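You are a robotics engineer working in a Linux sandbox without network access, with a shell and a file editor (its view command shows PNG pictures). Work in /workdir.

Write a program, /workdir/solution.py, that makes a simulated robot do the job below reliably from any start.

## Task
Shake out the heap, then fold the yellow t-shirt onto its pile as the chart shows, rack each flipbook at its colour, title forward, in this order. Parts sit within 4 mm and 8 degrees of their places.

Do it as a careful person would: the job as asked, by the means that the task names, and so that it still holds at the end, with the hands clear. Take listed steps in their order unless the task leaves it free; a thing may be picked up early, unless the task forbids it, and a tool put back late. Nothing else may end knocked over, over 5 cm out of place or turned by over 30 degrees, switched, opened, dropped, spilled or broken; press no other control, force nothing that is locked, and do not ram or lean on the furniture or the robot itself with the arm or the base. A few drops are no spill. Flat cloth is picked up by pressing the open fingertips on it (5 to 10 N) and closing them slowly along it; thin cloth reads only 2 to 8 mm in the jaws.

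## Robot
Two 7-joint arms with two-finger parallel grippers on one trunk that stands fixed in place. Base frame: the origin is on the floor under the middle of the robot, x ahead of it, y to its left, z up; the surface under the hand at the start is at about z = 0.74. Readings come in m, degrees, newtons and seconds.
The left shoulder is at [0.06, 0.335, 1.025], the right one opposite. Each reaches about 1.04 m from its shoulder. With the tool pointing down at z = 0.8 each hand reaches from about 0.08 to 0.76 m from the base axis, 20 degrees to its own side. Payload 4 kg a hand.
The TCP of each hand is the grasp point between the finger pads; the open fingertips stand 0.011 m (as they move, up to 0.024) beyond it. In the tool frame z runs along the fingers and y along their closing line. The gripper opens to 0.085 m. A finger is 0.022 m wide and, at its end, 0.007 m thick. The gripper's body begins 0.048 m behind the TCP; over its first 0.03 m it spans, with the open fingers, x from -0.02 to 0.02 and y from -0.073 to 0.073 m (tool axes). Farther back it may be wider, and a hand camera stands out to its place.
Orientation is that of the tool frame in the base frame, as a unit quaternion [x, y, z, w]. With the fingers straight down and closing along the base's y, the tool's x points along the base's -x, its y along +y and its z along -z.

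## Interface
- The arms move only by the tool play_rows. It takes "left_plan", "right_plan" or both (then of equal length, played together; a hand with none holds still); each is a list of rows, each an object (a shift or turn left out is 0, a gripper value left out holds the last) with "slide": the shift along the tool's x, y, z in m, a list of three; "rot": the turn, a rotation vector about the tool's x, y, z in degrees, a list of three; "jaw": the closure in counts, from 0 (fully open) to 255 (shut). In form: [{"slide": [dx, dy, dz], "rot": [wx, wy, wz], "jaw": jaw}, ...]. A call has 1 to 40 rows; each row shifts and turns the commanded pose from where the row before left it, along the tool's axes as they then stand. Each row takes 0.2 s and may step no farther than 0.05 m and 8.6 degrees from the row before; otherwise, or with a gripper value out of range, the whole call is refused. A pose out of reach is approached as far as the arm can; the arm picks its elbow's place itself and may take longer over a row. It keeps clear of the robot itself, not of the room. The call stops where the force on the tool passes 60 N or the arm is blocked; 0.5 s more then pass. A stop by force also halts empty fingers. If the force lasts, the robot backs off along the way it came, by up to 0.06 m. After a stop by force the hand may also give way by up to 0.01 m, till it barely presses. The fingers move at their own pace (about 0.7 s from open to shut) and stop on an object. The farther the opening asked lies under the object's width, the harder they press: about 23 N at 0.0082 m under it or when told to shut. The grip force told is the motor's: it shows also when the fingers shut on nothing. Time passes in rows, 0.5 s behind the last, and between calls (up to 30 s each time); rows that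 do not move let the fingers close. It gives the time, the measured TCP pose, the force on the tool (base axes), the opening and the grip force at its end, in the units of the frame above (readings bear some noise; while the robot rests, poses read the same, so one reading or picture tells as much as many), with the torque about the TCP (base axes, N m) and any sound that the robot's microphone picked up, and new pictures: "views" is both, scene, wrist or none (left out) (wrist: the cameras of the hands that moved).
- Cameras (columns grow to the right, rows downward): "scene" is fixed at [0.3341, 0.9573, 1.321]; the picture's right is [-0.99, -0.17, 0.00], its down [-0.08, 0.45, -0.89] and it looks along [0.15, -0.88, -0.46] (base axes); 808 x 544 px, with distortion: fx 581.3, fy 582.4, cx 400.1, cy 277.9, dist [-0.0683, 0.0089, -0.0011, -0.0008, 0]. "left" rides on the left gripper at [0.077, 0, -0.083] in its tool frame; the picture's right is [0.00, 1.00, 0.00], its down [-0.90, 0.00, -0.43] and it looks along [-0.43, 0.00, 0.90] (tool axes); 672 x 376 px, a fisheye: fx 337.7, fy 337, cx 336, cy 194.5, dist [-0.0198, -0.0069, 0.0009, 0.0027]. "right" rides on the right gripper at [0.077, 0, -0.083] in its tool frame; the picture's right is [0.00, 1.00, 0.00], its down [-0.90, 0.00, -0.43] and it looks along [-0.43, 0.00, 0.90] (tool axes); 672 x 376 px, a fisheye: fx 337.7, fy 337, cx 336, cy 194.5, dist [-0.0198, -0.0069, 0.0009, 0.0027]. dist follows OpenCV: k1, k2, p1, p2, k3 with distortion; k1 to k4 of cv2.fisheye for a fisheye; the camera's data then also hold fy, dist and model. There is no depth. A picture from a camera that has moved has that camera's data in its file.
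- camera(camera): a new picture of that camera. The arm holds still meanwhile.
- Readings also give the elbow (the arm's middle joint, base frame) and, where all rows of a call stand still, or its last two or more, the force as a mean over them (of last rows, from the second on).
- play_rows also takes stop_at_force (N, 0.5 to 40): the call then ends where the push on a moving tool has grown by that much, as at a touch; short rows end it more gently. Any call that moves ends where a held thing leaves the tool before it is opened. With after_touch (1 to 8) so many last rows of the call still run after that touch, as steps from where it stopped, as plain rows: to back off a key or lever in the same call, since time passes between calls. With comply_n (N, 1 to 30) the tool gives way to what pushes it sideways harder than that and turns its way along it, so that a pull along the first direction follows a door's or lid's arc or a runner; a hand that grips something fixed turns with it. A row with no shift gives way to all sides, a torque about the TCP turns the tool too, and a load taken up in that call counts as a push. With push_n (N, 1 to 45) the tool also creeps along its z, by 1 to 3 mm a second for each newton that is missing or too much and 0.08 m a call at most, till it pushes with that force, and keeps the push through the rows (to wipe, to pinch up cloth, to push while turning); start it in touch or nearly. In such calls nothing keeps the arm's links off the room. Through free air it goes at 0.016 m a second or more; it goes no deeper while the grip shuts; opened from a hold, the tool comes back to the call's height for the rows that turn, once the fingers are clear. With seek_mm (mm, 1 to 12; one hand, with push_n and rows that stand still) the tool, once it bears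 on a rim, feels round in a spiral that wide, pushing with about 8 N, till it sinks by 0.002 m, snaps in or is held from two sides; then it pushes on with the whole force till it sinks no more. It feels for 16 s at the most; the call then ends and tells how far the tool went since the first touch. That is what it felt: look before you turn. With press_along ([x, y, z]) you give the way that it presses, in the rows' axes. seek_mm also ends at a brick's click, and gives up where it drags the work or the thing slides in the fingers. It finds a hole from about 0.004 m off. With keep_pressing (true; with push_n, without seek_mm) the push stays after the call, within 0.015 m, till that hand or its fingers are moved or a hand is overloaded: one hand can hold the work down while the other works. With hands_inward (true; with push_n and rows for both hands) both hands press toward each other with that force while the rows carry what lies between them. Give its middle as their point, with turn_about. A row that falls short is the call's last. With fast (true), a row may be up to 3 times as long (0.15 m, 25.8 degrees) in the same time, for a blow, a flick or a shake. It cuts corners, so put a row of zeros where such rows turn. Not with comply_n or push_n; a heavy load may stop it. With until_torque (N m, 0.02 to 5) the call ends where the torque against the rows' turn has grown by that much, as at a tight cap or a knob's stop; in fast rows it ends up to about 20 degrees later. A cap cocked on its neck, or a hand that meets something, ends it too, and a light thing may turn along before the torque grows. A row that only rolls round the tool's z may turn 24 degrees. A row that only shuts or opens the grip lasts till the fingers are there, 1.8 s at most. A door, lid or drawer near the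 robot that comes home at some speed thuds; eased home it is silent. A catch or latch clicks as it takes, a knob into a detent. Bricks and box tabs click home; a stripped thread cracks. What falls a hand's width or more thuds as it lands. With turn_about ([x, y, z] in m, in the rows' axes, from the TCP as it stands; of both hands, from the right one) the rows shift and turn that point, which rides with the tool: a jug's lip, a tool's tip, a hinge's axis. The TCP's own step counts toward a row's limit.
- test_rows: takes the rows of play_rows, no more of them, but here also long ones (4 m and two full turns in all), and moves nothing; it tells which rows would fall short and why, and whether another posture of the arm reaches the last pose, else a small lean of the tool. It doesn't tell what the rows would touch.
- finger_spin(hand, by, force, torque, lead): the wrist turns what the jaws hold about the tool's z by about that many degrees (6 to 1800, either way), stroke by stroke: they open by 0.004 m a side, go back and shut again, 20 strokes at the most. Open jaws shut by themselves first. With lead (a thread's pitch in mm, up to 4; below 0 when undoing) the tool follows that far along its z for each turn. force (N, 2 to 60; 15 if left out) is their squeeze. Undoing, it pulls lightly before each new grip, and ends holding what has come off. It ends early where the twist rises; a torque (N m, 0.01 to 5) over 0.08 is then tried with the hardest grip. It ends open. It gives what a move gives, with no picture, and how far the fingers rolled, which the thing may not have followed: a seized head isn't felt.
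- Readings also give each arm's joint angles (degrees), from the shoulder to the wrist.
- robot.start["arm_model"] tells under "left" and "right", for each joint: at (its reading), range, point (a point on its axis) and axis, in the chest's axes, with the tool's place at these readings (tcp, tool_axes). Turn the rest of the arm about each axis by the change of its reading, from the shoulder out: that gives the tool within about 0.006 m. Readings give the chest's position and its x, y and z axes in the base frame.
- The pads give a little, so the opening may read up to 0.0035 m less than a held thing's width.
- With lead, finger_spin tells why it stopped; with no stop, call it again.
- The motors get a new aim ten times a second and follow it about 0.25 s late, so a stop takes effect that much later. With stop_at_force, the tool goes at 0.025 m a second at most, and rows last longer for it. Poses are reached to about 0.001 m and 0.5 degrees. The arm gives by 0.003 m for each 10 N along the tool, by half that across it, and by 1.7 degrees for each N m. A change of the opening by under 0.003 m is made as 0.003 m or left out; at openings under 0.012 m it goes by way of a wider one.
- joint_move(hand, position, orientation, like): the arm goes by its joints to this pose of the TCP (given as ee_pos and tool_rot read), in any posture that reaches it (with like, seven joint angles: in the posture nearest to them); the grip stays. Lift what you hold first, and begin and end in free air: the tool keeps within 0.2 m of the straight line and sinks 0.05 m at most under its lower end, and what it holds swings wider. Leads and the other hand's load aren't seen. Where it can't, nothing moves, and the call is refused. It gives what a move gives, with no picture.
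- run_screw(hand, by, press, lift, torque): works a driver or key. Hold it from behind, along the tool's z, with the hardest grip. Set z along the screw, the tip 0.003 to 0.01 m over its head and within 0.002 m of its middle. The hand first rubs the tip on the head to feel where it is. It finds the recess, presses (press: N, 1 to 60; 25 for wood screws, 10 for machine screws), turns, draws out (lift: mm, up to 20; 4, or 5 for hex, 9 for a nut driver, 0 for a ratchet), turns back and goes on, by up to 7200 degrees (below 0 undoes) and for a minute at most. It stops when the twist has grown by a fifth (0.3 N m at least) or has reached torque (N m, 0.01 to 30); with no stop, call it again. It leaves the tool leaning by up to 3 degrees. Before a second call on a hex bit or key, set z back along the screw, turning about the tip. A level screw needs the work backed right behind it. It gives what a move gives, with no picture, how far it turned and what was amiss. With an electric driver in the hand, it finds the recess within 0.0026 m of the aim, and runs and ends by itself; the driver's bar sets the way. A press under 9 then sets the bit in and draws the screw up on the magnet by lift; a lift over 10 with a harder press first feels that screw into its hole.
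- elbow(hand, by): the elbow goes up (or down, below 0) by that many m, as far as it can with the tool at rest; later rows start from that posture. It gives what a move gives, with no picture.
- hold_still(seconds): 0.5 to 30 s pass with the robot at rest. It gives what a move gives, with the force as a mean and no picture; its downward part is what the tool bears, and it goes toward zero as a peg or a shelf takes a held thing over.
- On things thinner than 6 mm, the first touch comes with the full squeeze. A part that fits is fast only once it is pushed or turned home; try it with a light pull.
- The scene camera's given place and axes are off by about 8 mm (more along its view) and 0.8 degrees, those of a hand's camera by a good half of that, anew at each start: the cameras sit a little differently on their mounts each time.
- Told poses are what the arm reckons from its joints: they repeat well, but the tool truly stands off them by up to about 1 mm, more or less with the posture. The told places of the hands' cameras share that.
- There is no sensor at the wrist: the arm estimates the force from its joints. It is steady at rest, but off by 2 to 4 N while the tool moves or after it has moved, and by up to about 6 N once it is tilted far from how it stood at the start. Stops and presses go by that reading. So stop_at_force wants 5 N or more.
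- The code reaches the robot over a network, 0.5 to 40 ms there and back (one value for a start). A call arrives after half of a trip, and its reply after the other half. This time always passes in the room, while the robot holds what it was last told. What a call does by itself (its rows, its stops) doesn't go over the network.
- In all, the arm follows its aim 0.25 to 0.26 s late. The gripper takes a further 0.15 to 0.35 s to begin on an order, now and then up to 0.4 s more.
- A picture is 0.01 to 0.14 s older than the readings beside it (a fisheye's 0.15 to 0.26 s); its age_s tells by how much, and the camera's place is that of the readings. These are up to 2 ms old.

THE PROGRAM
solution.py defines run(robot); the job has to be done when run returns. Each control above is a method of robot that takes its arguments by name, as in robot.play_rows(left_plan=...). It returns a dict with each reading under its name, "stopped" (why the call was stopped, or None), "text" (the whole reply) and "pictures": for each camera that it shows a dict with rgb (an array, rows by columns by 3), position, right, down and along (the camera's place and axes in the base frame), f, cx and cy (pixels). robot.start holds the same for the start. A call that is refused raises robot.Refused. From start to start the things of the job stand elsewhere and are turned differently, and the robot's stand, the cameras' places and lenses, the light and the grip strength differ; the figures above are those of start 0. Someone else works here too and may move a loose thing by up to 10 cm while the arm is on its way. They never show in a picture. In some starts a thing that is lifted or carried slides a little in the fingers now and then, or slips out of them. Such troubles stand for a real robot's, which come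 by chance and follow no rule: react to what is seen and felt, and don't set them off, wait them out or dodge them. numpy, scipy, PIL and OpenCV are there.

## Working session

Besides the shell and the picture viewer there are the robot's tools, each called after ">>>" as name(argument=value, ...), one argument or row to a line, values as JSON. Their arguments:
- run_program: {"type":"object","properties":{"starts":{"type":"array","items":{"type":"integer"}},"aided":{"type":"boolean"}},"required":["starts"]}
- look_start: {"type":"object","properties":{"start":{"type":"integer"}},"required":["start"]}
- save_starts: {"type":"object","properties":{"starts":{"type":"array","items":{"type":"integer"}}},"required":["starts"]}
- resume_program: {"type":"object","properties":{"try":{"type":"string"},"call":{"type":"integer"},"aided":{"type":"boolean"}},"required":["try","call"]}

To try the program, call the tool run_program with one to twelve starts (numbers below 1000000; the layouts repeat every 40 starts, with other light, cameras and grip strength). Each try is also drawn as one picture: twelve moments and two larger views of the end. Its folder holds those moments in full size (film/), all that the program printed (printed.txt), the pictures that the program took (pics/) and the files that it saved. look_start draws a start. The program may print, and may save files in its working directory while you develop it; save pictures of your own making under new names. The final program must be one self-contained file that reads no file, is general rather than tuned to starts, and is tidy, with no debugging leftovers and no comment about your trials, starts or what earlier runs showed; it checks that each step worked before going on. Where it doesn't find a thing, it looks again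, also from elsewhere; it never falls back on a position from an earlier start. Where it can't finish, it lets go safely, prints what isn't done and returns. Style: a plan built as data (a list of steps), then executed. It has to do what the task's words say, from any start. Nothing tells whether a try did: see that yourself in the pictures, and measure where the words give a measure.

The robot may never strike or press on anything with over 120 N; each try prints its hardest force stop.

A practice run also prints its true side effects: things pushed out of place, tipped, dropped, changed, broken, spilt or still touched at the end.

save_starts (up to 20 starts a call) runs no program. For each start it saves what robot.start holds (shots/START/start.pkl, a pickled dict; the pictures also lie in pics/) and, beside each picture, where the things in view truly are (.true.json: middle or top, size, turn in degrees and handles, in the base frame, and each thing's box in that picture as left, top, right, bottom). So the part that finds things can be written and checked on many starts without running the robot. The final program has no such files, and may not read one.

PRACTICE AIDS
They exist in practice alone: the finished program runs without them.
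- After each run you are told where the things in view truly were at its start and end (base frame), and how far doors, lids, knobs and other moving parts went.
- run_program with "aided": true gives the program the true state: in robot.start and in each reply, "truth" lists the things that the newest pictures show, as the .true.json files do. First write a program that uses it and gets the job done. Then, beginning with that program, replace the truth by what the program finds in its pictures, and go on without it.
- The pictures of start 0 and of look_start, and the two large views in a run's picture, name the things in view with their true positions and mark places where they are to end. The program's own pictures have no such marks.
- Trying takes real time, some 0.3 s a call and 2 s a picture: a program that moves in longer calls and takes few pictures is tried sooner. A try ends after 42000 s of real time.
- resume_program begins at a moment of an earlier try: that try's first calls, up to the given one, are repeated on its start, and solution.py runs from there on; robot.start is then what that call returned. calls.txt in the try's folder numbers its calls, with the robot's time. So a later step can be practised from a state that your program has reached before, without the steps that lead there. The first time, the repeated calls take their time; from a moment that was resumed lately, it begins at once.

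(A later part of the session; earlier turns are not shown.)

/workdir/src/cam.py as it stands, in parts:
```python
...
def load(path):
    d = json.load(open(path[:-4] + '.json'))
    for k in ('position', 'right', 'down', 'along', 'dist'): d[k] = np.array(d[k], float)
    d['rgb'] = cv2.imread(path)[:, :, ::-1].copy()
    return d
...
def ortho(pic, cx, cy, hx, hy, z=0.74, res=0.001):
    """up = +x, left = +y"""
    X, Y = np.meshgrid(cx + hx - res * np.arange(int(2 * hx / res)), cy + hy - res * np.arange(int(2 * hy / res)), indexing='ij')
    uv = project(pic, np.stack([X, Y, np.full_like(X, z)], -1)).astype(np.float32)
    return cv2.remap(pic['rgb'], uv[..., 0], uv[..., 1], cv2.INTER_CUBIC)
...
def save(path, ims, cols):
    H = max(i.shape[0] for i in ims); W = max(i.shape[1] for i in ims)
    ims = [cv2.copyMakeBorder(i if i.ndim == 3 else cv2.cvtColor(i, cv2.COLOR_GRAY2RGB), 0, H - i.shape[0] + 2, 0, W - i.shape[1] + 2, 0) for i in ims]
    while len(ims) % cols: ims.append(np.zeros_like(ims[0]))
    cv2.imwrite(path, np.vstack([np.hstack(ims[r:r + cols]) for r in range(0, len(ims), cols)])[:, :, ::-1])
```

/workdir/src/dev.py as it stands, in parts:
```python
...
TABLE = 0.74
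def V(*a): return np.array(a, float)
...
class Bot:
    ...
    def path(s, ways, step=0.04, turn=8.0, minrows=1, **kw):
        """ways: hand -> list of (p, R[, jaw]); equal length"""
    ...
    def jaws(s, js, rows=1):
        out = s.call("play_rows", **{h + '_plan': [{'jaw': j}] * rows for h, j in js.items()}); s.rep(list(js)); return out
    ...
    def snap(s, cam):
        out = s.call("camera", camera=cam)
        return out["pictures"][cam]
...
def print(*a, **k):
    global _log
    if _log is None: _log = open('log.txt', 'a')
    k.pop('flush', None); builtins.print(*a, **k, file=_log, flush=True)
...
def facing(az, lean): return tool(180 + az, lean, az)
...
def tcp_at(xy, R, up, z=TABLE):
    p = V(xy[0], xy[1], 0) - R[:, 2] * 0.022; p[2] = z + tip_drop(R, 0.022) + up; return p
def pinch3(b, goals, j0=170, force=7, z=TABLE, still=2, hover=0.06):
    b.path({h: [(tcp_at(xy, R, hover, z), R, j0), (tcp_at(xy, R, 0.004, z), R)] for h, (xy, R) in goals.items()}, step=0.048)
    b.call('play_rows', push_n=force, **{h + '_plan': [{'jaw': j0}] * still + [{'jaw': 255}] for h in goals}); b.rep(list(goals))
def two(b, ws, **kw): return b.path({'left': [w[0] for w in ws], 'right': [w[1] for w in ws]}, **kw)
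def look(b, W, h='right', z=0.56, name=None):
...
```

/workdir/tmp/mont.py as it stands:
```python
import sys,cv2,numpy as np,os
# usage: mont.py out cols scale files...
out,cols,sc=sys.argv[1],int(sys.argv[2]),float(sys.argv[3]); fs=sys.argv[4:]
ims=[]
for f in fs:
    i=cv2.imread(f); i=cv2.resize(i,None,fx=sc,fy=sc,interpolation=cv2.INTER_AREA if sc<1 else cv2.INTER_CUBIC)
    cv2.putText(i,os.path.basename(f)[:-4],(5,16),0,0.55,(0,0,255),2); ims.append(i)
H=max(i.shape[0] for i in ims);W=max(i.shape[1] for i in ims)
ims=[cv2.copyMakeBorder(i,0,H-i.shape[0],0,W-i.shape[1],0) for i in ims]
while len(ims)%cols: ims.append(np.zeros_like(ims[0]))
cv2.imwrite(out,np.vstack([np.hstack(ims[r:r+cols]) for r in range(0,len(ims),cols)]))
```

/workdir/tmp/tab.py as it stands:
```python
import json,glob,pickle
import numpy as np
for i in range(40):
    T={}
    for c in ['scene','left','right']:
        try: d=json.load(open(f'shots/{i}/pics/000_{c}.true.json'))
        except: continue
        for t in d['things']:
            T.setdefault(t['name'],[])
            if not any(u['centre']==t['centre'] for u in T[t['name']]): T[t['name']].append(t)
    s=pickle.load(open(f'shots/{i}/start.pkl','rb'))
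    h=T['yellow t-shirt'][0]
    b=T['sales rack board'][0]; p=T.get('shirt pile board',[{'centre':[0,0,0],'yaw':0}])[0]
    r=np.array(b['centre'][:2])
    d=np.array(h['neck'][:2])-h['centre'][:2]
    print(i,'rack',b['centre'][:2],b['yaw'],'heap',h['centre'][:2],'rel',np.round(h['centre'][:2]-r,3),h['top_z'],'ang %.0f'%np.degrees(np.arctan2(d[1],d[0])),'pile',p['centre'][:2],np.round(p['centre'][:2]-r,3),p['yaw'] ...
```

View /workdir/runs/010_start47/look9.png

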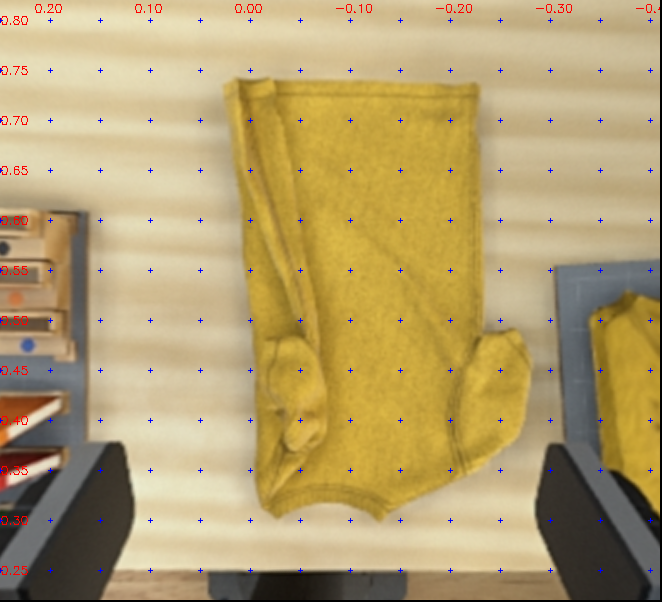

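View /workdir/start0/pics/000_scene.png

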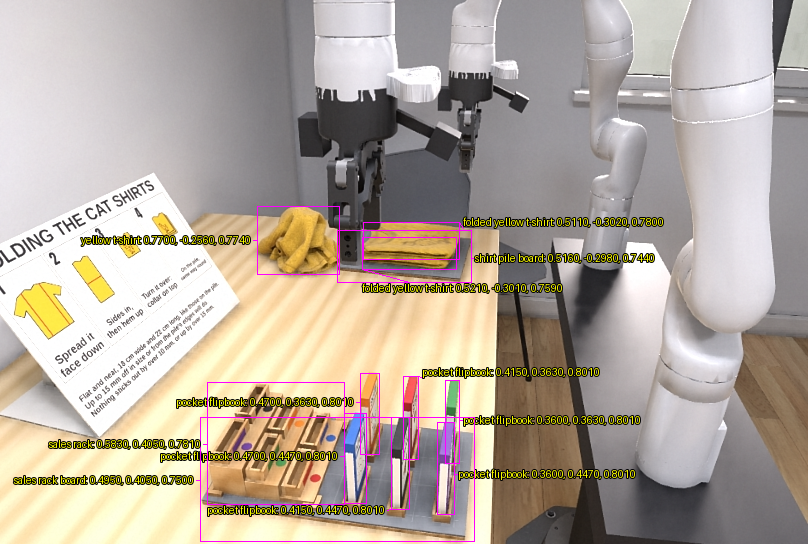

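```bash
cd /workdir; ls runs/009_start47 runs/009_start47/pics runs/008_start7 runs/008_start7/pics; cat runs/008_start7/solution.py; cat runs/008_start7/calls.txt; python tmp/tab.py
```

```text
runs/008_start7:
calls.txt
film
film.png
log.txt
pics
printed.txt
solution.py

runs/008_start7/pics:
000_left.json
000_left.png
000_right.json
000_right.png
000_scene.json
000_scene.png
017_left.json
017_left.png
022_left.json
022_left.png
029_right.json
029_right.png

runs/009_start47:
calls.txt
film
film.png
log.txt
look9.png
pics
printed.txt
solution.py

runs/009_start47/pics:
044_right.json
044_right.png
import sys; sys.path.insert(0,'/workdir/src')
from dev import *
from dev import print
def run(robot):
    b = Bot(robot); S = start_no()
    v = {7: 0, 47: 1, 87: 2, 39: 3, 79: 4, 6: 5, 46: 1, 32: 2}[S]
    T = {t['name']: t for t in robot.start['truth']}
    h = T['yellow t-shirt']; c = V(*h['centre']); k = V(*T['sales rack board']['centre'])
    W = V(k[0] + 0.08, k[1] - 0.335, TABLE)
    sl, sr, neck = V(*h['own_corners'][2]), V(*h['own_corners'][3]), V(*h['neck'])
    pl = V(W[0] - 0.05, W[1] + 0.33, 1.1); pr = V(W[0] + 0.05, W[1] - 0.25, 1.05)
    b.jmove('left', pl, tool(180, 25, 0), like('left', pl))
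    b.jmove('right', pr, tool(180, 25, 0), like('right', pr))
    gl = sl + 0.3 * (neck - sl); gl += 0.008 * unit(gl - c)
    Rr = reach('right', gl + V(0, 0, .02), az=-20, least=15)
    b.move({'right': (gl + V(0, 0, 0.16) - 0.03 * Rr[:, 2], Rr, 150)})
    pinch2(b, {'right': (gl, Rr)}, v)
    b.move({'right': (b.pose('right')[0] + V(0, 0, 0.02), Rr)})
    b.jaws({'right': 255})
    top = W + V(0.1, -0.05, 0.58); Rt = facing(azim('right', top), 55); dn = V(0, 0, -0.05)
    b.path({'right': [(gl + V(0, 0, 0.25), Rr), (top, Rt)]}, step=0.048)
    b.path({'right': [(top - dn * 1.5, Rt), (top - dn * 1.5, Rt), (top + dn, Rt), (top + dn, Rt)] * 2}, step=0.14, fast=True)
    b.shirt()
    e0 = W + V(0.1, 0.16, 0.50); e1 = W + V(0.14, -0.30, 0.06); R1 = reach('right', e1, least=15)
    b.path({'right': [(e0, facing(azim('right', e0), 50)), (e1 + V(0, 0.1, 0.05), R1), (e1, R1)]}, step=0.04)
    view = aim(W + V(0.1, 0.12, 0.42), W + V(0.1, 0.05, 0), V(0, -1, 0))
    b.move({'left': view}, step=0.048)
    pic = b.snap('left'); b.shirt()
    o = outline(pic, (W[0] + 0.1, W[1], 0.3, 0.35), W)
    tip = o[np.argmax(np.linalg.norm(o - e1[:2], axis=1))]
    loc = o[np.linalg.norm(o - tip, axis=1) < 0.05]
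    g = tip + 0.024 * unit(loc.mean(0) - tip); print('tip', tip, g)
    g = V(*g, TABLE); Rl = reach('left', g + V(0, 0, .02), least=10)
    pinch2(b, {'left': (g, Rl)}, v)
    p1, p2 = b.pose('left')[0], b.pose('right')[0]
    d = np.linalg.norm(p1 - p2) / 2 + 0.005; print('half', d)
    Rl2, Rr2 = facing(-10, 35), facing(10, 35)
    def both(x, z, Ra=Rl2, Rb=Rr2): return (W + V(x, d, z), Ra), (W + V(x, -d, z), Rb)
    def two(ws, **kw): b.path({'left': [w[0] for w in ws], 'right': [w[1] for w in ws]}, **kw)
    two([((p1 + V(0, 0, 0.12), Rl), (p2 + V(0, 0, 0.1), R1)), both(0.2, 0.42)], step=0.048)
    b.snap('left'); b.shirt()
    two([both(0.2, 0.5), both(0.2, 0.5), both(0.2, 0.4), both(0.2, 0.4)] * 2, step=0.14, fast=True)
    two([both(0.24, 0.33), both(-0.05, 0.08, facing(-10, 15), facing(10, 15)), both(-0.12, 0.04, facing(-10, 10), facing(10, 10))])
    b.jaws({'left': 120, 'right': 120})
    b.move({'left': (b.pose('left')[0] + V(0, 0.1, 0.3), facing(0, 25)), 'right': aim(W + V(0.02, -0.02, 0.55), W + V(0.02, 0, 0), V(0, -1, 0))}, jaw=None) if 0 else None
    va = aim(W + V(0.0, -0.02, 0.58), W + V(0.0, 0, 0), V(0, -1, 0))
    b.path({'left': [(b.pose('left')[0] + V(0, 0, 0.1), b.pose('left')[1]), (W + V(-0.05, 0.4, 0.35), facing(0, 25), 0)], 'right': [(b.pose('right')[0] + V(0, 0, 0.1), b.pose('right')[1]), (*va, 0)]}, step=0.048)
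    b.snap('right'); b.shirt()
    b.call('hold_still', seconds=1)
1 9.1 s joint_move
2 17.4 s joint_move
3 18.9 s play_rows
4 20.3 s play_rows
5 23.8 s play_rows
6 24.5 s play_rows
7 25.2 s play_rows
8 28.6 s play_rows
9 31.8 s play_rows
10 36.9 s play_rows
11 39.4 s play_rows
12 39.4 s camera
13 41.4 s play_rows
14 50.3 s play_rows
15 53.6 s play_rows
16 53.6 s camera
17 57.7 s play_rows
18 61.5 s play_rows
19 63.3 s play_rows
20 66.4 s play_rows
21 66.4 s camera
22 67.9 s hold_still
0 rack [0.495, 0.405] -90.0 heap [0.77, -0.256] rel [ 0.275 -0.661] 0.86 ang -175 pile [0.516, -0.298] [ 0.021 -0.703] -93.0 cam [0.33 0.96 1.32] L [0.46 0.43 1.09] R [ 0.37 -0.04  1.05]
1 rack [0.595, 0.355] -90.0 heap [0.913, -0.327] rel [ 0.318 -0.682] 0.86 ang 164 pile [0.575, -0.346] [-0.02  -0.701] -98.0 cam [0.19 1.2  1.4 ] L [0.46 0.28 1.01] R [ 0.45 -0.09  1.03]
2 rack [0.395, 0.205] -90.0 heap [0.696, -0.458] rel [ 0.301 -0.663] 0.86 ang -178 pile [0.365, -0.534] [-0.03  -0.739] -92.0 cam [0.04 0.74 1.24] L [0.49 0.24 1.01] R [ 0.49 -0.24  1.03]
3 rack [0.495, 0.305] -90.0 heap [0.831, -0.368] rel [ 0.336 -0.673] 0.86 ang -178 pile [0.466, -0.464] [-0.029 -0.769] -88.0 cam [0.18 1.2  1.36] L [0.41 0.2  1.09] R [ 0.53 -0.13  1.01]
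4 rack [0.445, 0.205] -90.0 heap [0.753, -0.478] rel [ 0.308 -0.683] 0.86 ang 177 pile [0, 0] [-0.445 -0.205] 0 cam [ 0.14 -0.99  1.11] L [0.5  0.21 1.03] R [ 0.43 -0.15  1.09]
5 rack [0.545, 0.355] -90.0 heap [0.844, -0.342] rel [ 0.299 -0.697] 0.86 ang -176 pile [0.529, -0.382] [-0.016 -0.737] -88.0 cam [0.3  0.94 1.19] L [0.44 0.33 1.05] R [ 0.52 -0.15  1.01]
6 rack [0.445, 0.355] -90.0 heap [0.756, -0.337] rel [ 0.311 -0.692] 0.86 ang 174 pile [0.442, -0.353] [-0.003 -0.708] -82.0 cam [0.37 0.97 1.24] L [0.45 0.31 1.08] R [ 0.37 -0.04  1.05]
7 rack [0.445, 0.255] -90.0 heap [0.723, -0.424] rel [ 0.278 -0.679] 0.86 ang 164 pile [0.423, -0.424] [-0.022 -0.679] -87.0 cam [ 0.03 -0.84  1.27] L [0.5  0.22 1.02] R [ 0.44 -0.12  1.07]
8 rack [0.445, 0.255] -90.0 heap [0.772, -0.417] rel [ 0.327 -0.672] 0.86 ang -162 pile [0, 0] [-0.445 -0.255] 0 cam [0.22 1.17 1.39] L [0.46 0.28 1.05] R [ 0.44 -0.13  1.08]
9 rack [0.395, 0.205] -90.0 heap [0.682, -0.485] rel [ 0.287 -0.69 ] 0.86 ang 169 pile [0, 0] [-0.395 -0.205] 0 cam [0.15 0.78 1.23] L [0.42 0.18 1.07] R [ 0.43 -0.17  1.08]
10 rack [0.495, 0.305] -90.0 heap [0.786, -0.368] rel [ 0.291 -0.673] 0.86 ang -173 pile [0.502, -0.456] [ 0.007 -0.761] -87.0 cam [0.18 0.84 1.28] L [0.4  0.23 1.11] R [ 0.52 -0.14  1.03]
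11 rack [0.445, 0.255] -90.0 heap [0.74, -0.44] rel [ 0.295 -0.695] 0.86 ang 179 pile [0, 0] [-0.445 -0.255] 0 cam [-0.08  0.7   1.15] L [0.48 0.26 1.05] R [ 0.43 -0.16  1.08]
12 rack [0.445, 0.355] -90.0 heap [0.775, -0.267] rel [ 0.33  -0.622] 0.86 ang 179 pile [0.416, -0.321] [-0.029 -0.676] -85.0 cam [0.25 0.94 1.28] L [0.4  0.36 1.09] R [ 0.53 -0.12  1.02]
13 rack [0.495, 0.305] -90.0 heap [0.819, -0.384] rel [ 0.324 -0.689] 0.86 ang 156 pile [0, 0] [-0.495 -0.305] 0 cam [0.32 1.21 1.47] L [0.48 0.25 1.08] R [ 0.44 -0.14  1.11]
14 rack [0.545, 0.355] -90.0 heap [0.88, -0.279] rel [ 0.335 -0.634] 0.86 ang -172 pile [0.528, -0.34] [-0.017 -0.695] -93.0 cam [0.41 1.01 1.15] L [0.53 0.41 1.05] R [ 0.45 -0.09  1.06]
15 rack [0.595, 0.305] -90.0 heap [0.896, -0.317] rel [ 0.301 -0.622] 0.86 ang 167 pile [0, 0] [-0.595 -0.305] 0 cam [0.06 1.05 1.35] L [0.44 0.32 1.1 ] R [ 0.44 -0.14  1.06]
16 rack [0.495, 0.305] -90.0 heap [0.779, -0.39] rel [ 0.284 -0.695] 0.86 ang 160 pile [0, 0] [-0.495 -0.305] 0 cam [0.55 1.27 1.3 ] L [0.46 0.29 1.06] R [ 0.45 -0.09  1.09]
17 rack [0.495, 0.305] -90.0 heap [0.831, -0.361] rel [ 0.336 -0.666] 0.86 ang -172 pile [0.511, -0.4] [ 0.016 -0.705] -89.0 cam [0.2  0.88 1.19] L [0.43 0.33 1.11] R [ 0.51 -0.18  1.04]
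18 rack [0.495, 0.005] -90.0 heap [0.791, -0.638] rel [ 0.296 -0.643] 0.86 ang 162 pile [0.489, -0.697] [-0.006 -0.702] -101.0 cam [0.23 0.54 1.3 ] L [0.37 0.02 1.01] R [ 0.5  -0.52  1.03]
19 rack [0.545, 0.205] -90.0 heap [0.85, -0.476] rel [ 0.305 -0.681] 0.86 ang 169 pile [0, 0] [-0.545 -0.205] 0 cam [0.4  0.77 1.3 ] L [0.44 0.13 1.08] R [ 0.44 -0.15  1.07]
20 rack [0.595, 0.205] -90.0 heap [0.916, -0.438] rel [ 0.321 -0.643] 0.86 ang -159 pile [0, 0] [-0.595 -0.205] 0 cam [0.33 0.78 1.24] L [0.44 0.14 1.08] R [ 0.43 -0.17  1.07]
21 rack [0.395, 0.205] -90.0 heap [0.714, -0.437] rel [ 0.319 -0.642] 0.86 ang -166 pile [0.375, -0.457] [-0.02  -0.662] -90.0 cam [ 0.18 -0.98  1.1 ] L [0.43 0.16 1.06] R [ 0.49 -0.24  1.05]
22 rack [0.495, 0.355] -90.0 heap [0.782, -0.336] rel [ 0.287 -0.691] 0.86 ang -176 pile [0.488, -0.305] [-0.007 -0.66 ] -79.0 cam [ 0.16 -0.83  1.13] L [0.45 0.31 1.06] R [ 0.45 -0.11  1.11]
23 rack [0.495, 0.305] -90.0 heap [0.84, -0.33] rel [ 0.345 -0.635] 0.86 ang 156 pile [0, 0] [-0.495 -0.305] 0 cam [0.29 0.92 1.23] L [0.49 0.24 1.07] R [ 0.45 -0.08  1.1 ]
24 rack [0.395, 0.605] -90.0 heap [0.697, -0.028] rel [ 0.302 -0.633] 0.86 ang -169 pile [0.361, -0.073] [-0.034 -0.678] -92.0 cam [-0.28  0.9   1.18] L [0.39 0.59 1.04] R [0.38 0.   1.08]
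25 rack [0.395, 0.205] -90.0 heap [0.704, -0.482] rel [ 0.309 -0.687] 0.86 ang 179 pile [0, 0] [-0.395 -0.205] 0 cam [ 0.17 -1.33  1.34] L [0.42 0.18 1.08] R [ 0.49 -0.25  1.07]
26 rack [0.545, 0.355] -90.0 heap [0.872, -0.326] rel [ 0.327 -0.681] 0.86 ang 160 pile [0.563, -0.377] [ 0.018 -0.732] -88.0 cam [0.37 1.31 1.28] L [0.44 0.31 1.07] R [ 0.53 -0.13  1.03]
27 rack [0.495, 0.305] -90.0 heap [0.792, -0.355] rel [ 0.297 -0.66 ] 0.86 ang -159 pile [0.478, -0.403] [-0.017 -0.708] -79.0 cam [ 0.15 -0.83  1.13] L [0.51 0.37 1.02] R [ 0.44 -0.12  1.07]
28 rack [0.545, 0.355] -90.0 heap [0.846, -0.267] rel [ 0.301 -0.622] 0.86 ang 164 pile [0.556, -0.292] [ 0.011 -0.647] -94.0 cam [ 0.74 -0.82  1.11] L [0.47 0.28 1.05] R [ 0.44 -0.12  1.05]
29 rack [0.495, 0.205] -90.0 heap [0.775, -0.456] rel [ 0.28  -0.661] 0.86 ang -175 pile [0.477, -0.515] [-0.018 -0.72 ] -82.0 cam [0.3  0.77 1.29] L [0.42 0.18 1.11] R [ 0.5  -0.21  1.03]
30 rack [0.445, 0.255] -90.0 heap [0.743, -0.407] rel [ 0.298 -0.662] 0.86 ang -162 pile [0, 0] [-0.445 -0.255] 0 cam [-0.04  0.73  1.15] L [0.47 0.27 1.03] R [ 0.43 -0.16  1.07]
31 rack [0.595, 0.255] -90.0 heap [0.935, -0.409] rel [ 0.34  -0.664] 0.86 ang 168 pile [0, 0] [-0.595 -0.255] 0 cam [0.61 0.88 1.26] L [0.48 0.26 1.05] R [ 0.52 -0.14  1.03]
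32 rack [0.445, 0.355] -90.0 heap [0.763, -0.325] rel [ 0.318 -0.68 ] 0.86 ang -178 pile [0.444, -0.366] [-0.001 -0.721] -78.0 cam [-0.08  0.8   1.25] L [0.45 0.31 1.09] R [ 0.45 -0.09  1.06]
33 rack [0.445, 0.155] -90.0 heap [0.746, -0.499] rel [ 0.301 -0.654] 0.86 ang 168 pile [0.446, -0.517] [ 0.001 -0.672] -88.0 cam [0.25 1.86 1.81] L [0.53 0.14 1.02] R [ 0.45 -0.31  1.08]
34 rack [0.445, 0.155] -90.0 heap [0.711, -0.451] rel [ 0.266 -0.606] 0.86 ang 179 pile [0, 0] [-0.445 -0.155] 0 cam [-0.24  0.3   1.3 ] L [0.44 0.13 1.04] R [ 0.49 -0.24  1.06]
35 rack [0.545, 0.405] -90.0 heap [0.893, -0.229] rel [ 0.348 -0.634] 0.86 ang 176 pile [0, 0] [-0.545 -0.405] 0 cam [ 0.02 -1.06  1.13] L [0.5  0.4  1.05] R [ 0.37 -0.04  1.09]
36 rack [0.495, 0.305] -90.0 heap [0.794, -0.391] rel [ 0.299 -0.696] 0.86 ang -172 pile [0, 0] [-0.495 -0.305] 0 cam [0.33 0.88 1.23] L [0.46 0.28 1.09] R [ 0.44 -0.12  1.11]
37 rack [0.395, 0.705] -90.0 heap [0.724, 0.074] rel [ 0.329 -0.631] 0.86 ang -167 pile [0.376, 0.01] [-0.019 -0.695] -92.0 cam [-0.3   1.46  1.19] L [0.38 0.52 1.02] R [0.37 0.05 1.08]
38 rack [0.495, 0.305] -90.0 heap [0.787, -0.389] rel [ 0.292 -0.694] 0.86 ang 167 pile [0, 0] [-0.495 -0.305] 0 cam [-0.06 -1.14  1.33] L [0.45 0.31 1.07] R [ 0.45 -0.09  1.07]
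39 rack [0.395, 0.405] -90.0 heap [0.721, -0.231] rel [ 0.326 -0.636] 0.86 ang 177 pile [0.37, -0.247] [-0.025 -0.652] -85.0 cam [0.46 0.99 1.31] L [0.47 0.43 1.02] R [0.37 0.03 1.08]
```

```bash
cd /workdir; python tmp/mont.py tmp/m.png 2 1.0 runs/009_start47/look9.png runs/010_start47/look21.png runs/006_start1/pics/012_right.png runs/006_start7/pics/012_right.png; cat runs/009_start47/log.txt | tail -5; ls pics; cat shots/0/pics/000_scene.true.json | head -c 3000
```

```text
8 play_rows t 80.8 real 30.5  
     left [0.4503 0.2803 1.0795] F [0.3, 0.4, -0.4] op 0.0852 0.0 q [-20, -2, -28, 106, 2, 56, -9]
     right [ 0.4257 -0.0962  1.1912] F [1.3, 0.2, 1.9] op 0.0848 0.1 q [9, 3, -37, 83, 19, 76, -48]
     TRUTH {'centre': [0.511, -0.08, 0.745], 'corners': [[0.371, 0.099, 0.748], [0.38, -0.263, 0.755], [0.731, -0.238, 0.75], [0.739, 0.071, 0.742]], 'top_z': 0.766, 'own_corners': [[0.736, 0.061, 0.742], [0.731, -0.238, 0.75], [0.418, -0.236, 0.741], [0.432, 0.075, 0.741]], 'lies_open': 0.91, 'neck': [0.314, -0.077, 0.742]}
wall 1798712770.5273428
{"time_s": 0.0, "things": [{"name": "yellow t-shirt", "centre": [0.77, -0.256, 0.774], "corners": [[0.666, -0.247, 0.742], [0.86, -0.347, 0.745], [0.879, -0.26, 0.753], [0.764, -0.146, 0.749]], "top_z": 0.86, "own_corners": [[0.838, -0.246, 0.742], [0.783, -0.253, 0.741], [0.729, -0.167, 0.741], [0.841, -0.328, 0.745]], "lies_open": 0.21, "neck": [0.679, -0.264, 0.742], "box": [257, 206, 339, 274]}, {"name": "pocket flipbook", "centre": [0.415, 0.363, 0.801], "size": [0.056, 0.012, 0.104], "yaw": -90.0, "tilt": 0, "foot_top_z": [0.749, 0.853], "box": [403, 376, 418, 459]}, {"name": "pocket flipbook", "centre": [0.47, 0.447, 0.801], "size": [0.056, 0.012, 0.104], "yaw": -90.0, "tilt": 0, "foot_top_z": [0.749, 0.853], "box": [344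, 413, 366, 503]}, {"name": "pocket flipbook", "centre": [0.36, 0.363, 0.801], "size": [0.056, 0.012, 0.104], "yaw": -90.0, "tilt": 0, "foot_top_z": [0.749, 0.853], "box": [445, 380, 459, 463]}, {"name": "pocket flipbook", "centre": [0.47, 0.363, 0.801], "size": [0.056, 0.012, 0.104], "yaw": -90.0, "tilt": 0, "foot_top_z": [0.749, 0.853], "box": [360, 373, 379, 454]}, {"name": "pocket flipbook", "centre": [0.36, 0.447, 0.801], "size": [0.056, 0.012, 0.104], "yaw": -90.0, "tilt": 0, "foot_top_z": [0.749, 0.853], "box": [437, 422, 454, 514]}, {"name": "pocket flipbook", "centre": [0.415, 0.447, 0.801], "size": [0.056, 0.012, 0.104], "yaw": -90.0, "tilt": 0, "foot_top_z": [0.749, 0.853], "box": [391, 417, 409, 509]}, {"name": "sales rack board", "centre": [0.495, 0.405, 0.75], "size": [0.18, 0.33, 0.021], "yaw": -90.0, "tilt": 0, "foot_top_z": [0.74, 0.761], "box": [200, 417, 474, 541]}, {"name": "sales rack", "centre": [0.583, 0.405, 0.781], "size": [0.152, 0.132, 0.064], "yaw": -90.0, "tilt": 0, "foot_top_z": [0.749, 0.813], "box": [207, 382, 344, 504]}, {"name": "folded yellow t-shirt", "centre": [0.511, -0.302, 0.78], "size": [0.189, 0.229, 0.021], "yaw": -92.0, "tilt": 0, "foot_top_z": [0.77, 0.791], "box": [363, 222, 459, 259]}, {"name": "folded yellow t-shirt", "centre": [0.521, -0.301, 0.759], "size": [0.189, 0.229, 0.021], "yaw": -94.0, "tilt": 0, "foot_top_z": [0.747, 0.771], "box": [362, 237, 456, 269]}, {"name": "shirt pile board", "centre": [0.516, -0.298, 0.744], "size": [0.23, 0.28, 0.009], "yaw": -93.0, "tilt": 0, "foot_top_z": [0.74, 0.749], "box": [337, 230, 471, 282]}]}
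```

View /workdir/tmp/m.png

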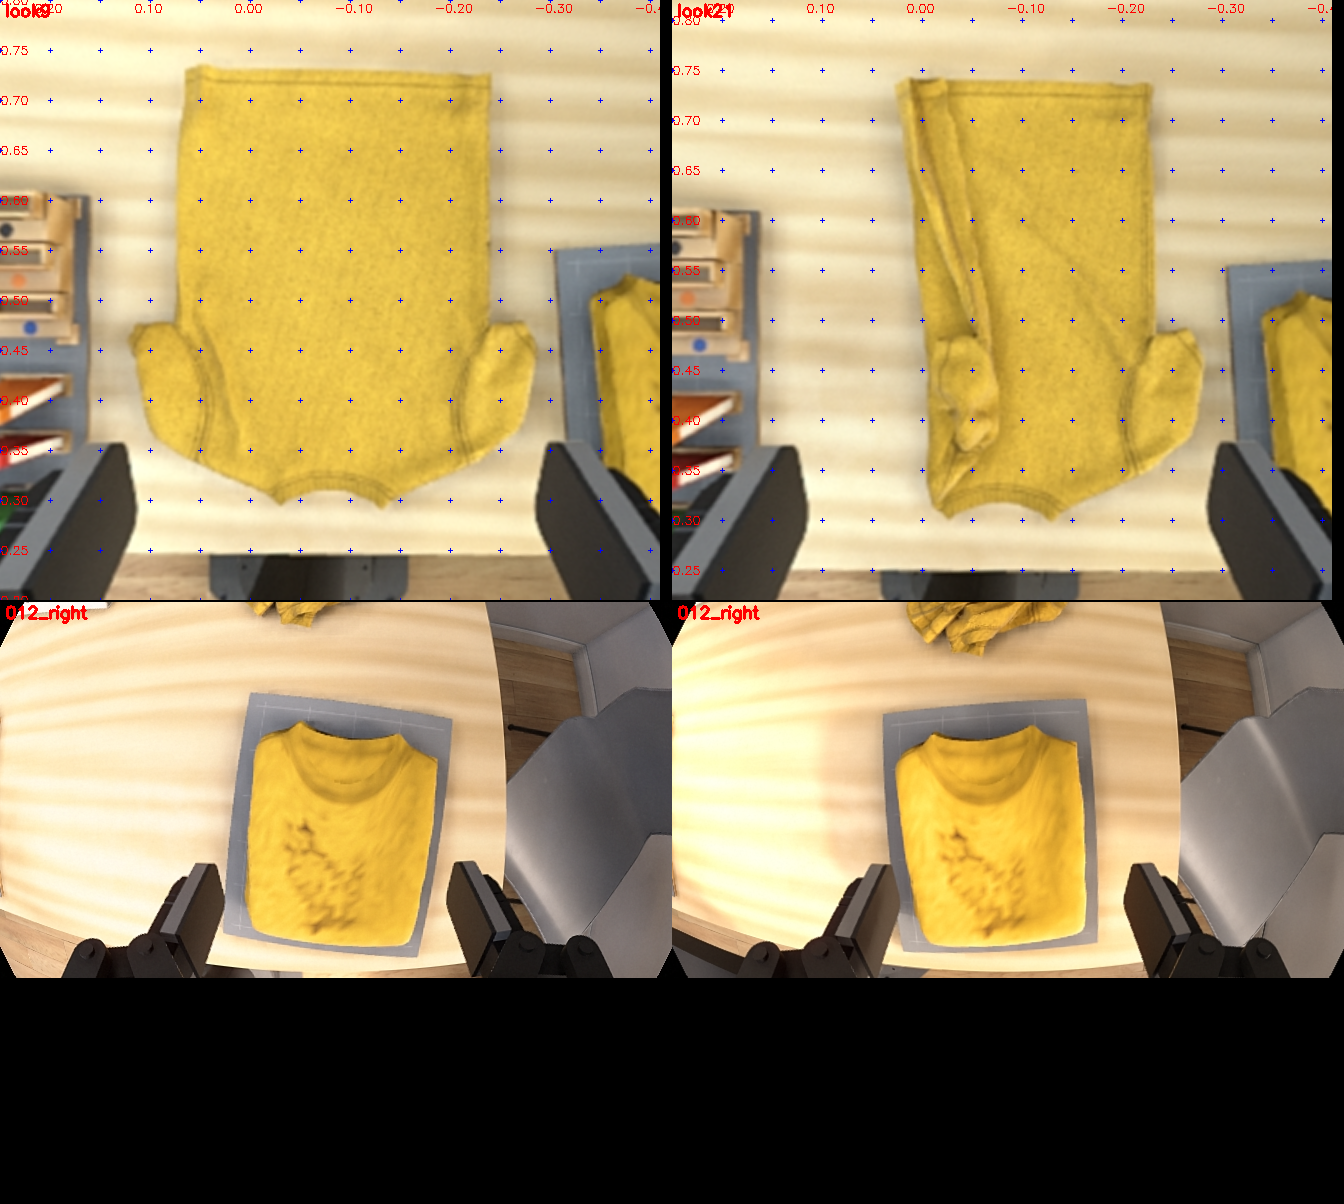

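```bash
cd /workdir; cat > tmp/sd.py <<'E'
import sys,glob,re; sys.path.insert(0,'src')
from cam import *
ims=[]
K={7:(.445,.255),47:(.445,.255),87:(.445,.255),39:(.395,.405),79:(.395,.405),6:(.445,.355),46:(.445,.355),32:(.445,.355)}
for s,k in K.items():
    f=sorted(glob.glob(f'runs/008_start{s}/pics/*_right.png'))[-1]; p=load(f)
    a=(k[0]+.08,k[1]-.335,.25,.3)
    im=ortho(p,*a,z=.745,res=.00125); cv2.putText(im,str(s),(5,20),0,.7,(255,0,0),2); ims.append(im)
save('tmp/m.png',ims,3)
E
python tmp/sd.py; grep -h TRUTH runs/008_start47/log.txt | cut -c1-400; grep -h TRUTH runs/010_start47/log.txt | cut -c1-400
```

```text
     TRUTH {'centre': [0.653, -0.124, 1.025], 'corners': [[0.557, -0.147, 0.894], [0.707, -0.199, 1.079], [0.718, -0.15, 1.012], [0.642, -0.066, 0.908]], 'top_z': 1.271, 'own_corners': [[0.68, -0.158, 0.811], [0.687, -0.187, 0.971], [0.645, -0.102, 1.249], [0.659, -0.078, 0.827]], 'lies_open': 0.1, 'neck': [0.701, -0.197, 1.05]}
     TRUTH {'centre': [0.673, -0.171, 0.761], 'corners': [[0.561, -0.078, 0.746], [0.632, -0.376, 0.76], [0.729, -0.342, 0.757], [0.665, 0.043, 0.748]], 'top_z': 0.797, 'own_corners': [[0.694, 0.008, 0.749], [0.694, -0.146, 0.742], [0.672, -0.357, 0.776], [0.664, 0.03, 0.746]], 'lies_open': 0.31, 'neck': [0.747, -0.199, 0.741]}
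     TRUTH {'centre': [0.745, -0.089, 1.039], 'corners': [[0.712, 0.122, 1.136], [0.702, -0.274, 1.113], [0.757, -0.279, 1.145], [0.762, 0.123, 1.133]], 'top_z': 1.15, 'own_corners': [[0.732, 0.049, 0.832], [0.735, -0.242, 0.852], [0.735, -0.257, 1.135], [0.733, 0.122, 1.123]], 'lies_open': 0.18, 'neck': [0.778, -0.08, 1.031]}
     TRUTH {'centre': [0.495, -0.088, 0.747], 'corners': [[0.385, -0.283, 0.751], [0.669, -0.25, 0.742], [0.697, 0.053, 0.742], [0.398, 0.145, 0.743]], 'top_z': 0.775, 'own_corners': [[0.697, 0.053, 0.742], [0.669, -0.249, 0.753], [0.403, -0.248, 0.762], [0.405, 0.133, 0.741]], 'lies_open': 0.67, 'neck': [0.517, -0.078, 0.746]}
     TRUTH {'centre': [0.514, -0.1, 0.748], 'corners': [[0.302, -0.025, 0.742], [0.387, -0.259, 0.759], [0.735, -0.229, 0.743], [0.731, 0.027, 0.757]], 'top_z': 0.788, 'own_corners': [[0.732, 0.007, 0.753], [0.738, -0.22, 0.747], [0.421, -0.235, 0.741], [0.41, -0.039, 0.75]], 'lies_open': 0.7, 'neck': [0.318, -0.076, 0.742]}
     TRUTH {'centre': [0.514, -0.1, 0.748], 'corners': [[0.302, -0.025, 0.742], [0.387, -0.259, 0.759], [0.735, -0.229, 0.743], [0.731, 0.027, 0.757]], 'top_z': 0.788, 'own_corners': [[0.732, 0.007, 0.753], [0.738, -0.22, 0.747], [0.421, -0.235, 0.741], [0.41, -0.039, 0.75]], 'lies_open': 0.7, 'neck': [0.318, -0.076, 0.742]}
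```

View /workdir/tmp/m.png

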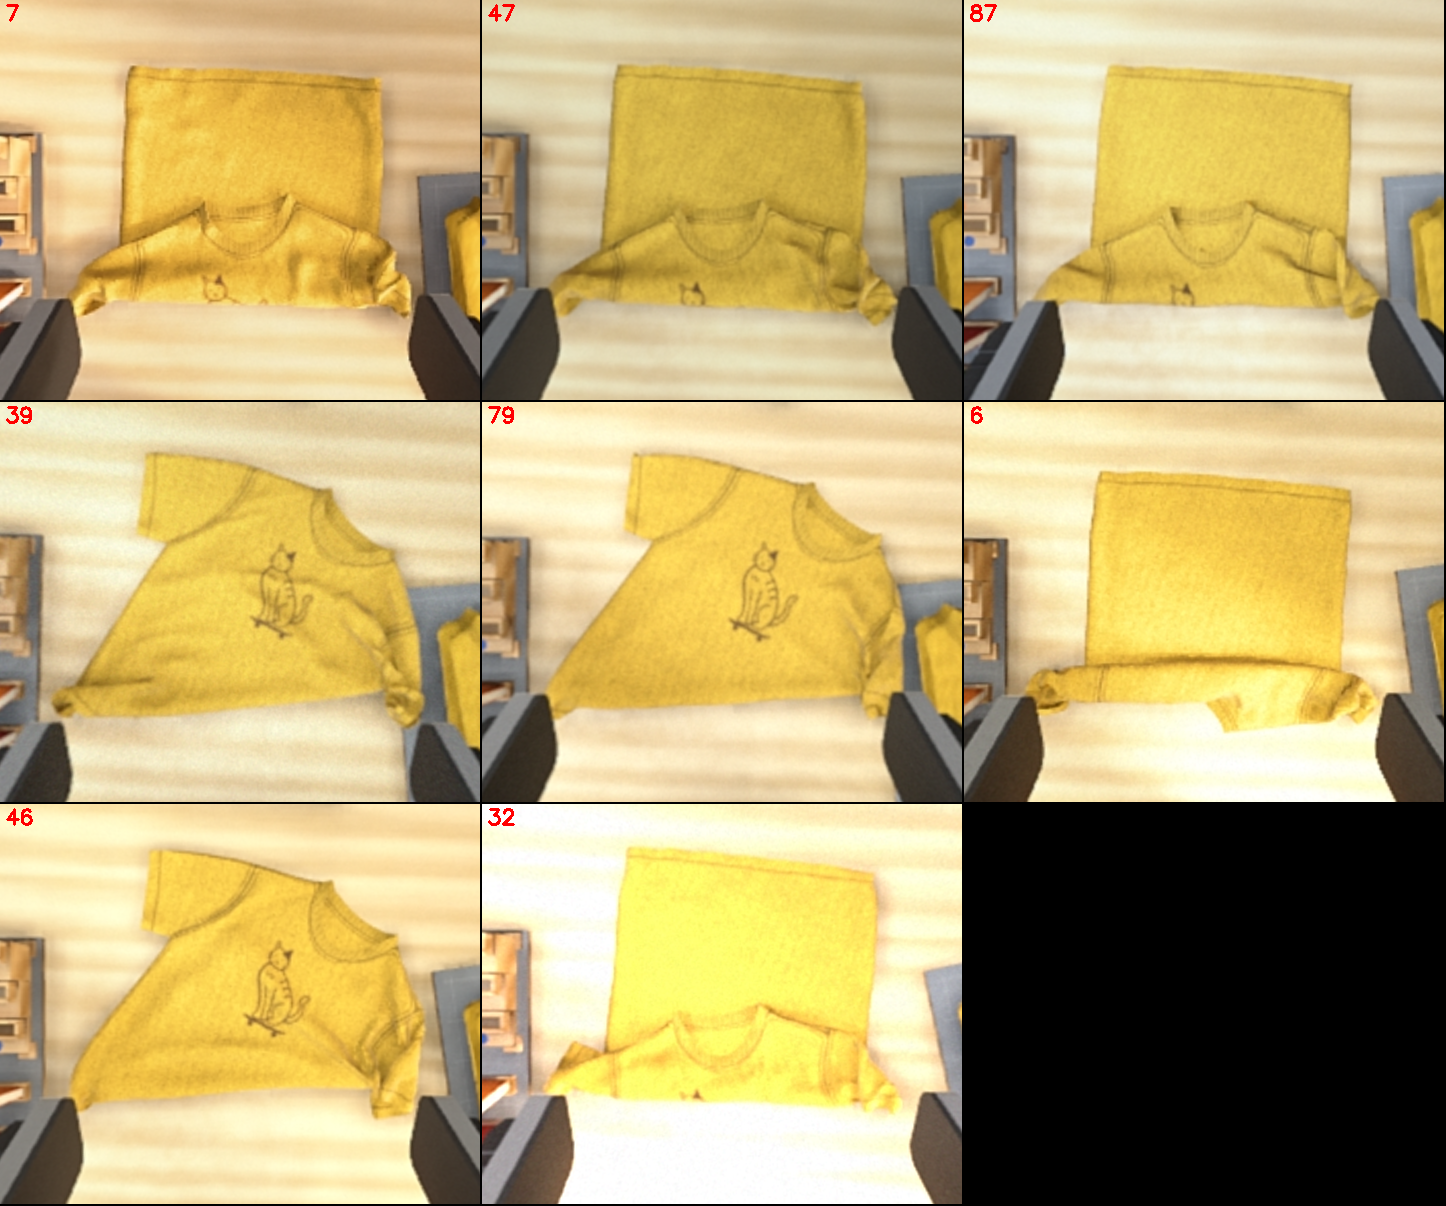

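```bash
cd /workdir; cat > tmp/heapv.py <<'E'
import sys,glob,re,json; sys.path.insert(0,'src')
from cam import *
ims=[]
for s in (1,4,7,8,18,37):
    T=[t for f in glob.glob(f'shots/{s}/pics/*.true.json') for t in json.load(open(f))['things'] if t['name']=='yellow t-shirt'][0]
    p=load(f'runs/006_start{s}/pics/009_right.png'); c=T['centre']
    a=(c[0],c[1],.14,.14); r=.0006
    im=ortho(p,*a,z=.745,res=r)
    for i,q in enumerate(T['own_corners']+[T['neck']]):
        u=(int((a[1]+a[3]-q[1])/r),int((a[0]+a[2]-q[0])/r)); cv2.circle(im,u,3,(255,0,0),-1); cv2.putText(im,str(i),u,0,.5,(0,0,255),1)
    cv2.putText(im,str(s),(5,20),0,.7,(255,0,0),2); ims.append(im); print(s,p['position'],c)
save('tmp/m.png',ims,3)
E
python tmp/heapv.py
```

```text
1 [ 0.8899 -0.3266  1.0828] [0.913, -0.327, 0.774]
4 [ 0.7286 -0.4796  1.082 ] [0.753, -0.478, 0.774]
7 [ 0.6994 -0.4236  1.0813] [0.723, -0.424, 0.774]
8 [ 0.7478 -0.4159  1.0812] [0.772, -0.417, 0.774]
18 [ 0.7668 -0.6396  1.0806] [0.791, -0.638, 0.774]
37 [0.6993 0.0743 1.083 ] [0.724, 0.074, 0.774]
```

View /workdir/tmp/m.png

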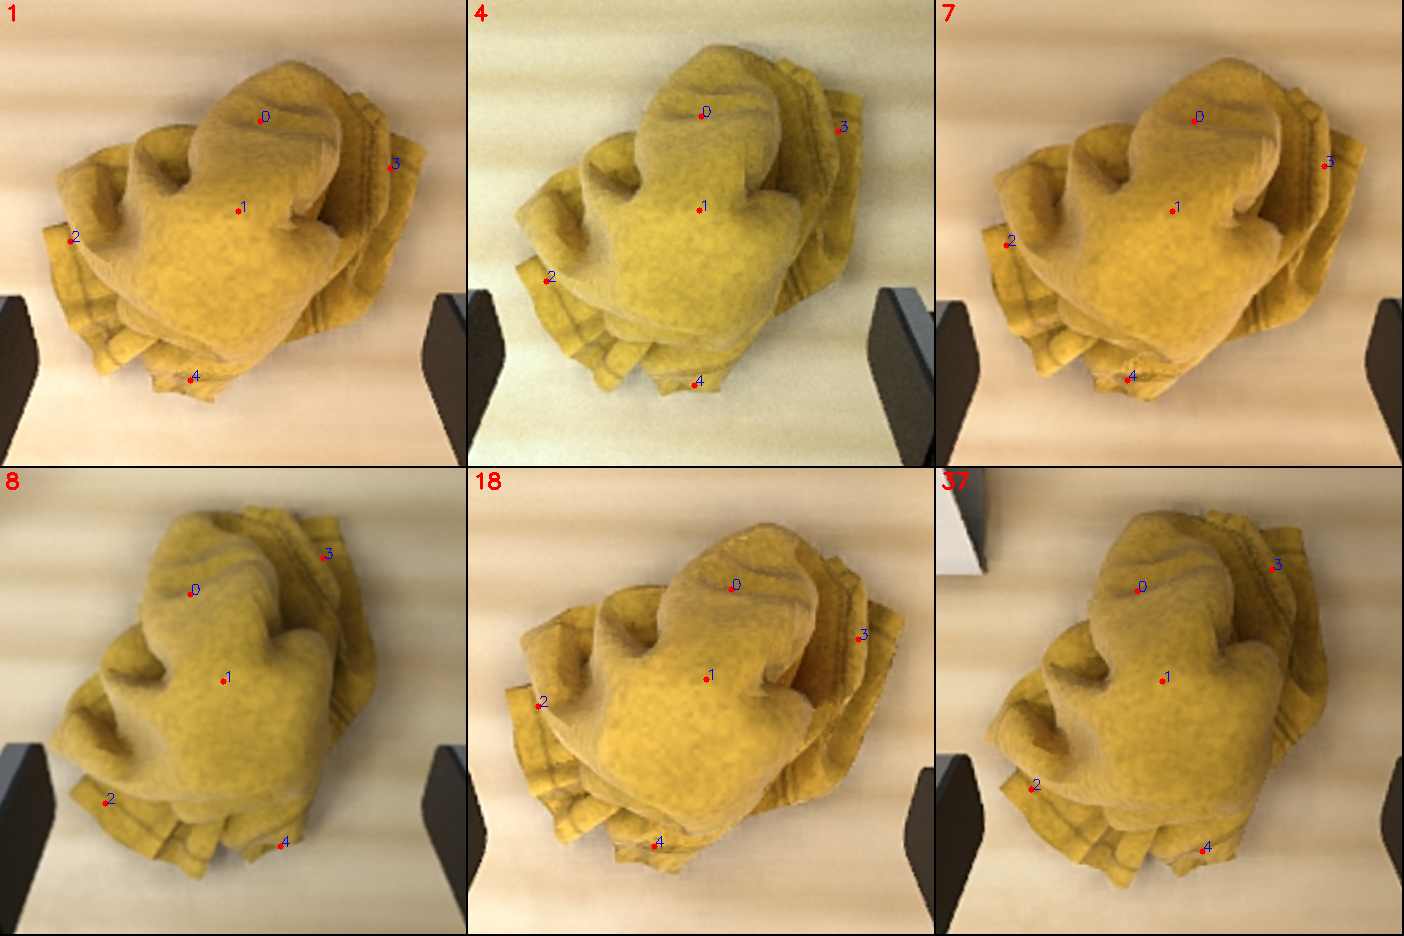

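```bash
cd /workdir; cat >> src/dev.py <<'E'
def run_no(): return int(os.path.basename(os.getcwd()).split('_')[0])
E
cat > solution.py <<'E'
import sys; sys.path.insert(0,'/workdir/src')
from dev import *
from dev import print
def run(robot):
    b = Bot(robot); print('wall', time.time())
    W = V(0.50, -0.08, TABLE); cy = -0.083
    u, x = (0.130, 0.366) if run_no() % 2 else (0.102, 0.347)
    gl, gr = V(x - 0.003, cy + u, TABLE), V(x, cy - u, TABLE)
    R = facing(0, 0)
    two(b, [((gl + V(0, 0.0, 0.2), R, 175), (gr + V(0, 0, 0.2), R, 175))], step=0.1, turn=16, fast=True)
    pinch3(b, {'left': (gl, R), 'right': (gr, R)}, j0=175)
    d = u + 0.002
    def both(x, z, l): return (tcp_at((x, W[1] + d), facing(0, l), z), facing(0, l)), (tcp_at((x, W[1] - d), facing(0, l), z), facing(0, l))
    two(b, [both(0.42, 0.14, 0), both(0.64, 0.44, 30)], step=0.08, turn=12, fast=True)
    two(b, [both(0.64, 0.51, 30), both(0.64, 0.51, 30), both(0.64, 0.43, 30), both(0.64, 0.43, 30)], step=0.14, fast=True)
    b.snap('scene')
    two(b, [both(0.76, 0.37, 35), both(0.46, 0.10, 5), both(0.39, 0.025, 0), both(0.335, 0.006, 0)], step=0.045)
    b.snap('scene')
    b.jaws({'left': 170, 'right': 170})
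    look(b, W)
    print('wall', time.time())
E
```

```text
(no output)
```

>>> resume_program(
  try="009_start47",
  call=31,
  aided=true,
)

```text
start 47: the program ran to its end; ended at 104 s after 11 calls; force stops 0; side effects: none; picture: runs/011_start47/film.png
truly, at the start (base frame, m): yellow t-shirt middle [0.723, -0.424, 0.774], its own corners (two of the hem, then the upper outer ends) [[0.791, -0.438, 0.742], [0.736, -0.426, 0.741], [0.716, -0.326, 0.741], [0.763, -0.516, 0.745]], the middle of its top edge [0.635, -0.398, 0.742], 21% lying open; pocket flipbook middle [0.365, 0.213, 0.801], turned -90.0 degrees; pocket flipbook middle [0.42, 0.297, 0.801], turned -90.0 degrees; pocket flipbook middle [0.31, 0.213, 0.801], turned -90.0 degrees; pocket flipbook middle [0.42, 0.213, 0.801], turned -90.0 degrees; pocket flipbook middle [0.31, 0.297, 0.801], turned -90.0 degrees; pocket flipbook middle [0.365, 0.297, 0.801], turned -90.0 degrees; sales rack middle [0.533, 0.255, 0.781], turned -90.0 degrees; sales rack board middle [0.445, 0.255, 0.75], turned -90.0 degrees; folded yellow t-shirt middle [0.418, -0.429, 0.78], turned -85.0 degrees; folded yellow t-shirt middle [0.43, -0.422, 0.759], turned -88.0 degrees; shirt pile board middle [0.423, -0.424, 0.744], turned -87.0 degrees
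truly, at the end (base frame, m): yellow t-shirt middle [0.488, -0.066, 0.746], its own corners (two of the hem, then the upper outer ends) [[0.708, 0.086, 0.747], [0.707, -0.216, 0.742], [0.426, -0.239, 0.741], [0.424, 0.093, 0.741]], the middle of its top edge [0.292, -0.072, 0.742], 88% lying open; pocket flipbook middle [0.365, 0.213, 0.801], turned -90.0 degrees; pocket flipbook middle [0.42, 0.297, 0.801], turned -90.0 degrees; pocket flipbook middle [0.31, 0.213, 0.801], turned -90.0 degrees; pocket flipbook middle [0.411, 0.213, 0.801], turned -90.0 degrees; pocket flipbook middle [0.31, 0.297, 0.801], turned -90.0 degrees; pocket flipbook middle [0.365, 0.297, 0.801], turned -90.0 degrees; sales rack middle [0.533, 0.255, 0.781], turned -90.0 degrees; sales rack board middle [0.445, 0.255, 0.75], turned -90.0 degrees
```

>>> resume_program(
  try="009_start47",
  call=31,
  aided=true,
)

```text
start 47: the program ran to its end; ended at 104 s after 11 calls; force stops 0; side effects: none; picture: runs/012_start47/film.png
truly, at the start (base frame, m): yellow t-shirt middle [0.723, -0.424, 0.774], its own corners (two of the hem, then the upper outer ends) [[0.791, -0.438, 0.742], [0.736, -0.426, 0.741], [0.716, -0.326, 0.741], [0.763, -0.516, 0.745]], the middle of its top edge [0.635, -0.398, 0.742], 21% lying open; pocket flipbook middle [0.365, 0.213, 0.801], turned -90.0 degrees; pocket flipbook middle [0.42, 0.297, 0.801], turned -90.0 degrees; pocket flipbook middle [0.31, 0.213, 0.801], turned -90.0 degrees; pocket flipbook middle [0.42, 0.213, 0.801], turned -90.0 degrees; pocket flipbook middle [0.31, 0.297, 0.801], turned -90.0 degrees; pocket flipbook middle [0.365, 0.297, 0.801], turned -90.0 degrees; sales rack middle [0.533, 0.255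, 0.781], turned -90.0 degrees; sales rack board middle [0.445, 0.255, 0.75], turned -90.0 degrees; folded yellow t-shirt middle [0.418, -0.429, 0.78], turned -85.0 degrees; folded yellow t-shirt middle [0.43, -0.422, 0.759], turned -88.0 degrees; shirt pile board middle [0.423, -0.424, 0.744], turned -87.0 degrees
truly, at the end (base frame, m): yellow t-shirt middle [0.501, -0.079, 0.746], its own corners (two of the hem, then the upper outer ends) [[0.729, 0.061, 0.75], [0.707, -0.227, 0.747], [0.431, -0.188, 0.741], [0.443, 0.021, 0.741]], the middle of its top edge [0.304, -0.076, 0.742], 85% lying open; pocket flipbook middle [0.365, 0.213, 0.801], turned -90.0 degrees; pocket flipbook middle [0.42, 0.297, 0.801], turned -90.0 degrees; pocket flipbook middle [0.31, 0.213, 0.801], turned -90.0 degrees; pocket flipbook middle [0.411, 0.213, 0.801], turned -90.0 degrees; pocket flipbook middle [0.31, 0.297, 0.801], turned -90.0 degrees; pocket flipbook middle [0.365, 0.297, 0.801], turned -90.0 degrees; sales rack middle [0.533, 0.255, 0.781], turned -90.0 degrees; sales rack board middle [0.445, 0.255, 0.75], turned -90.0 degrees
```

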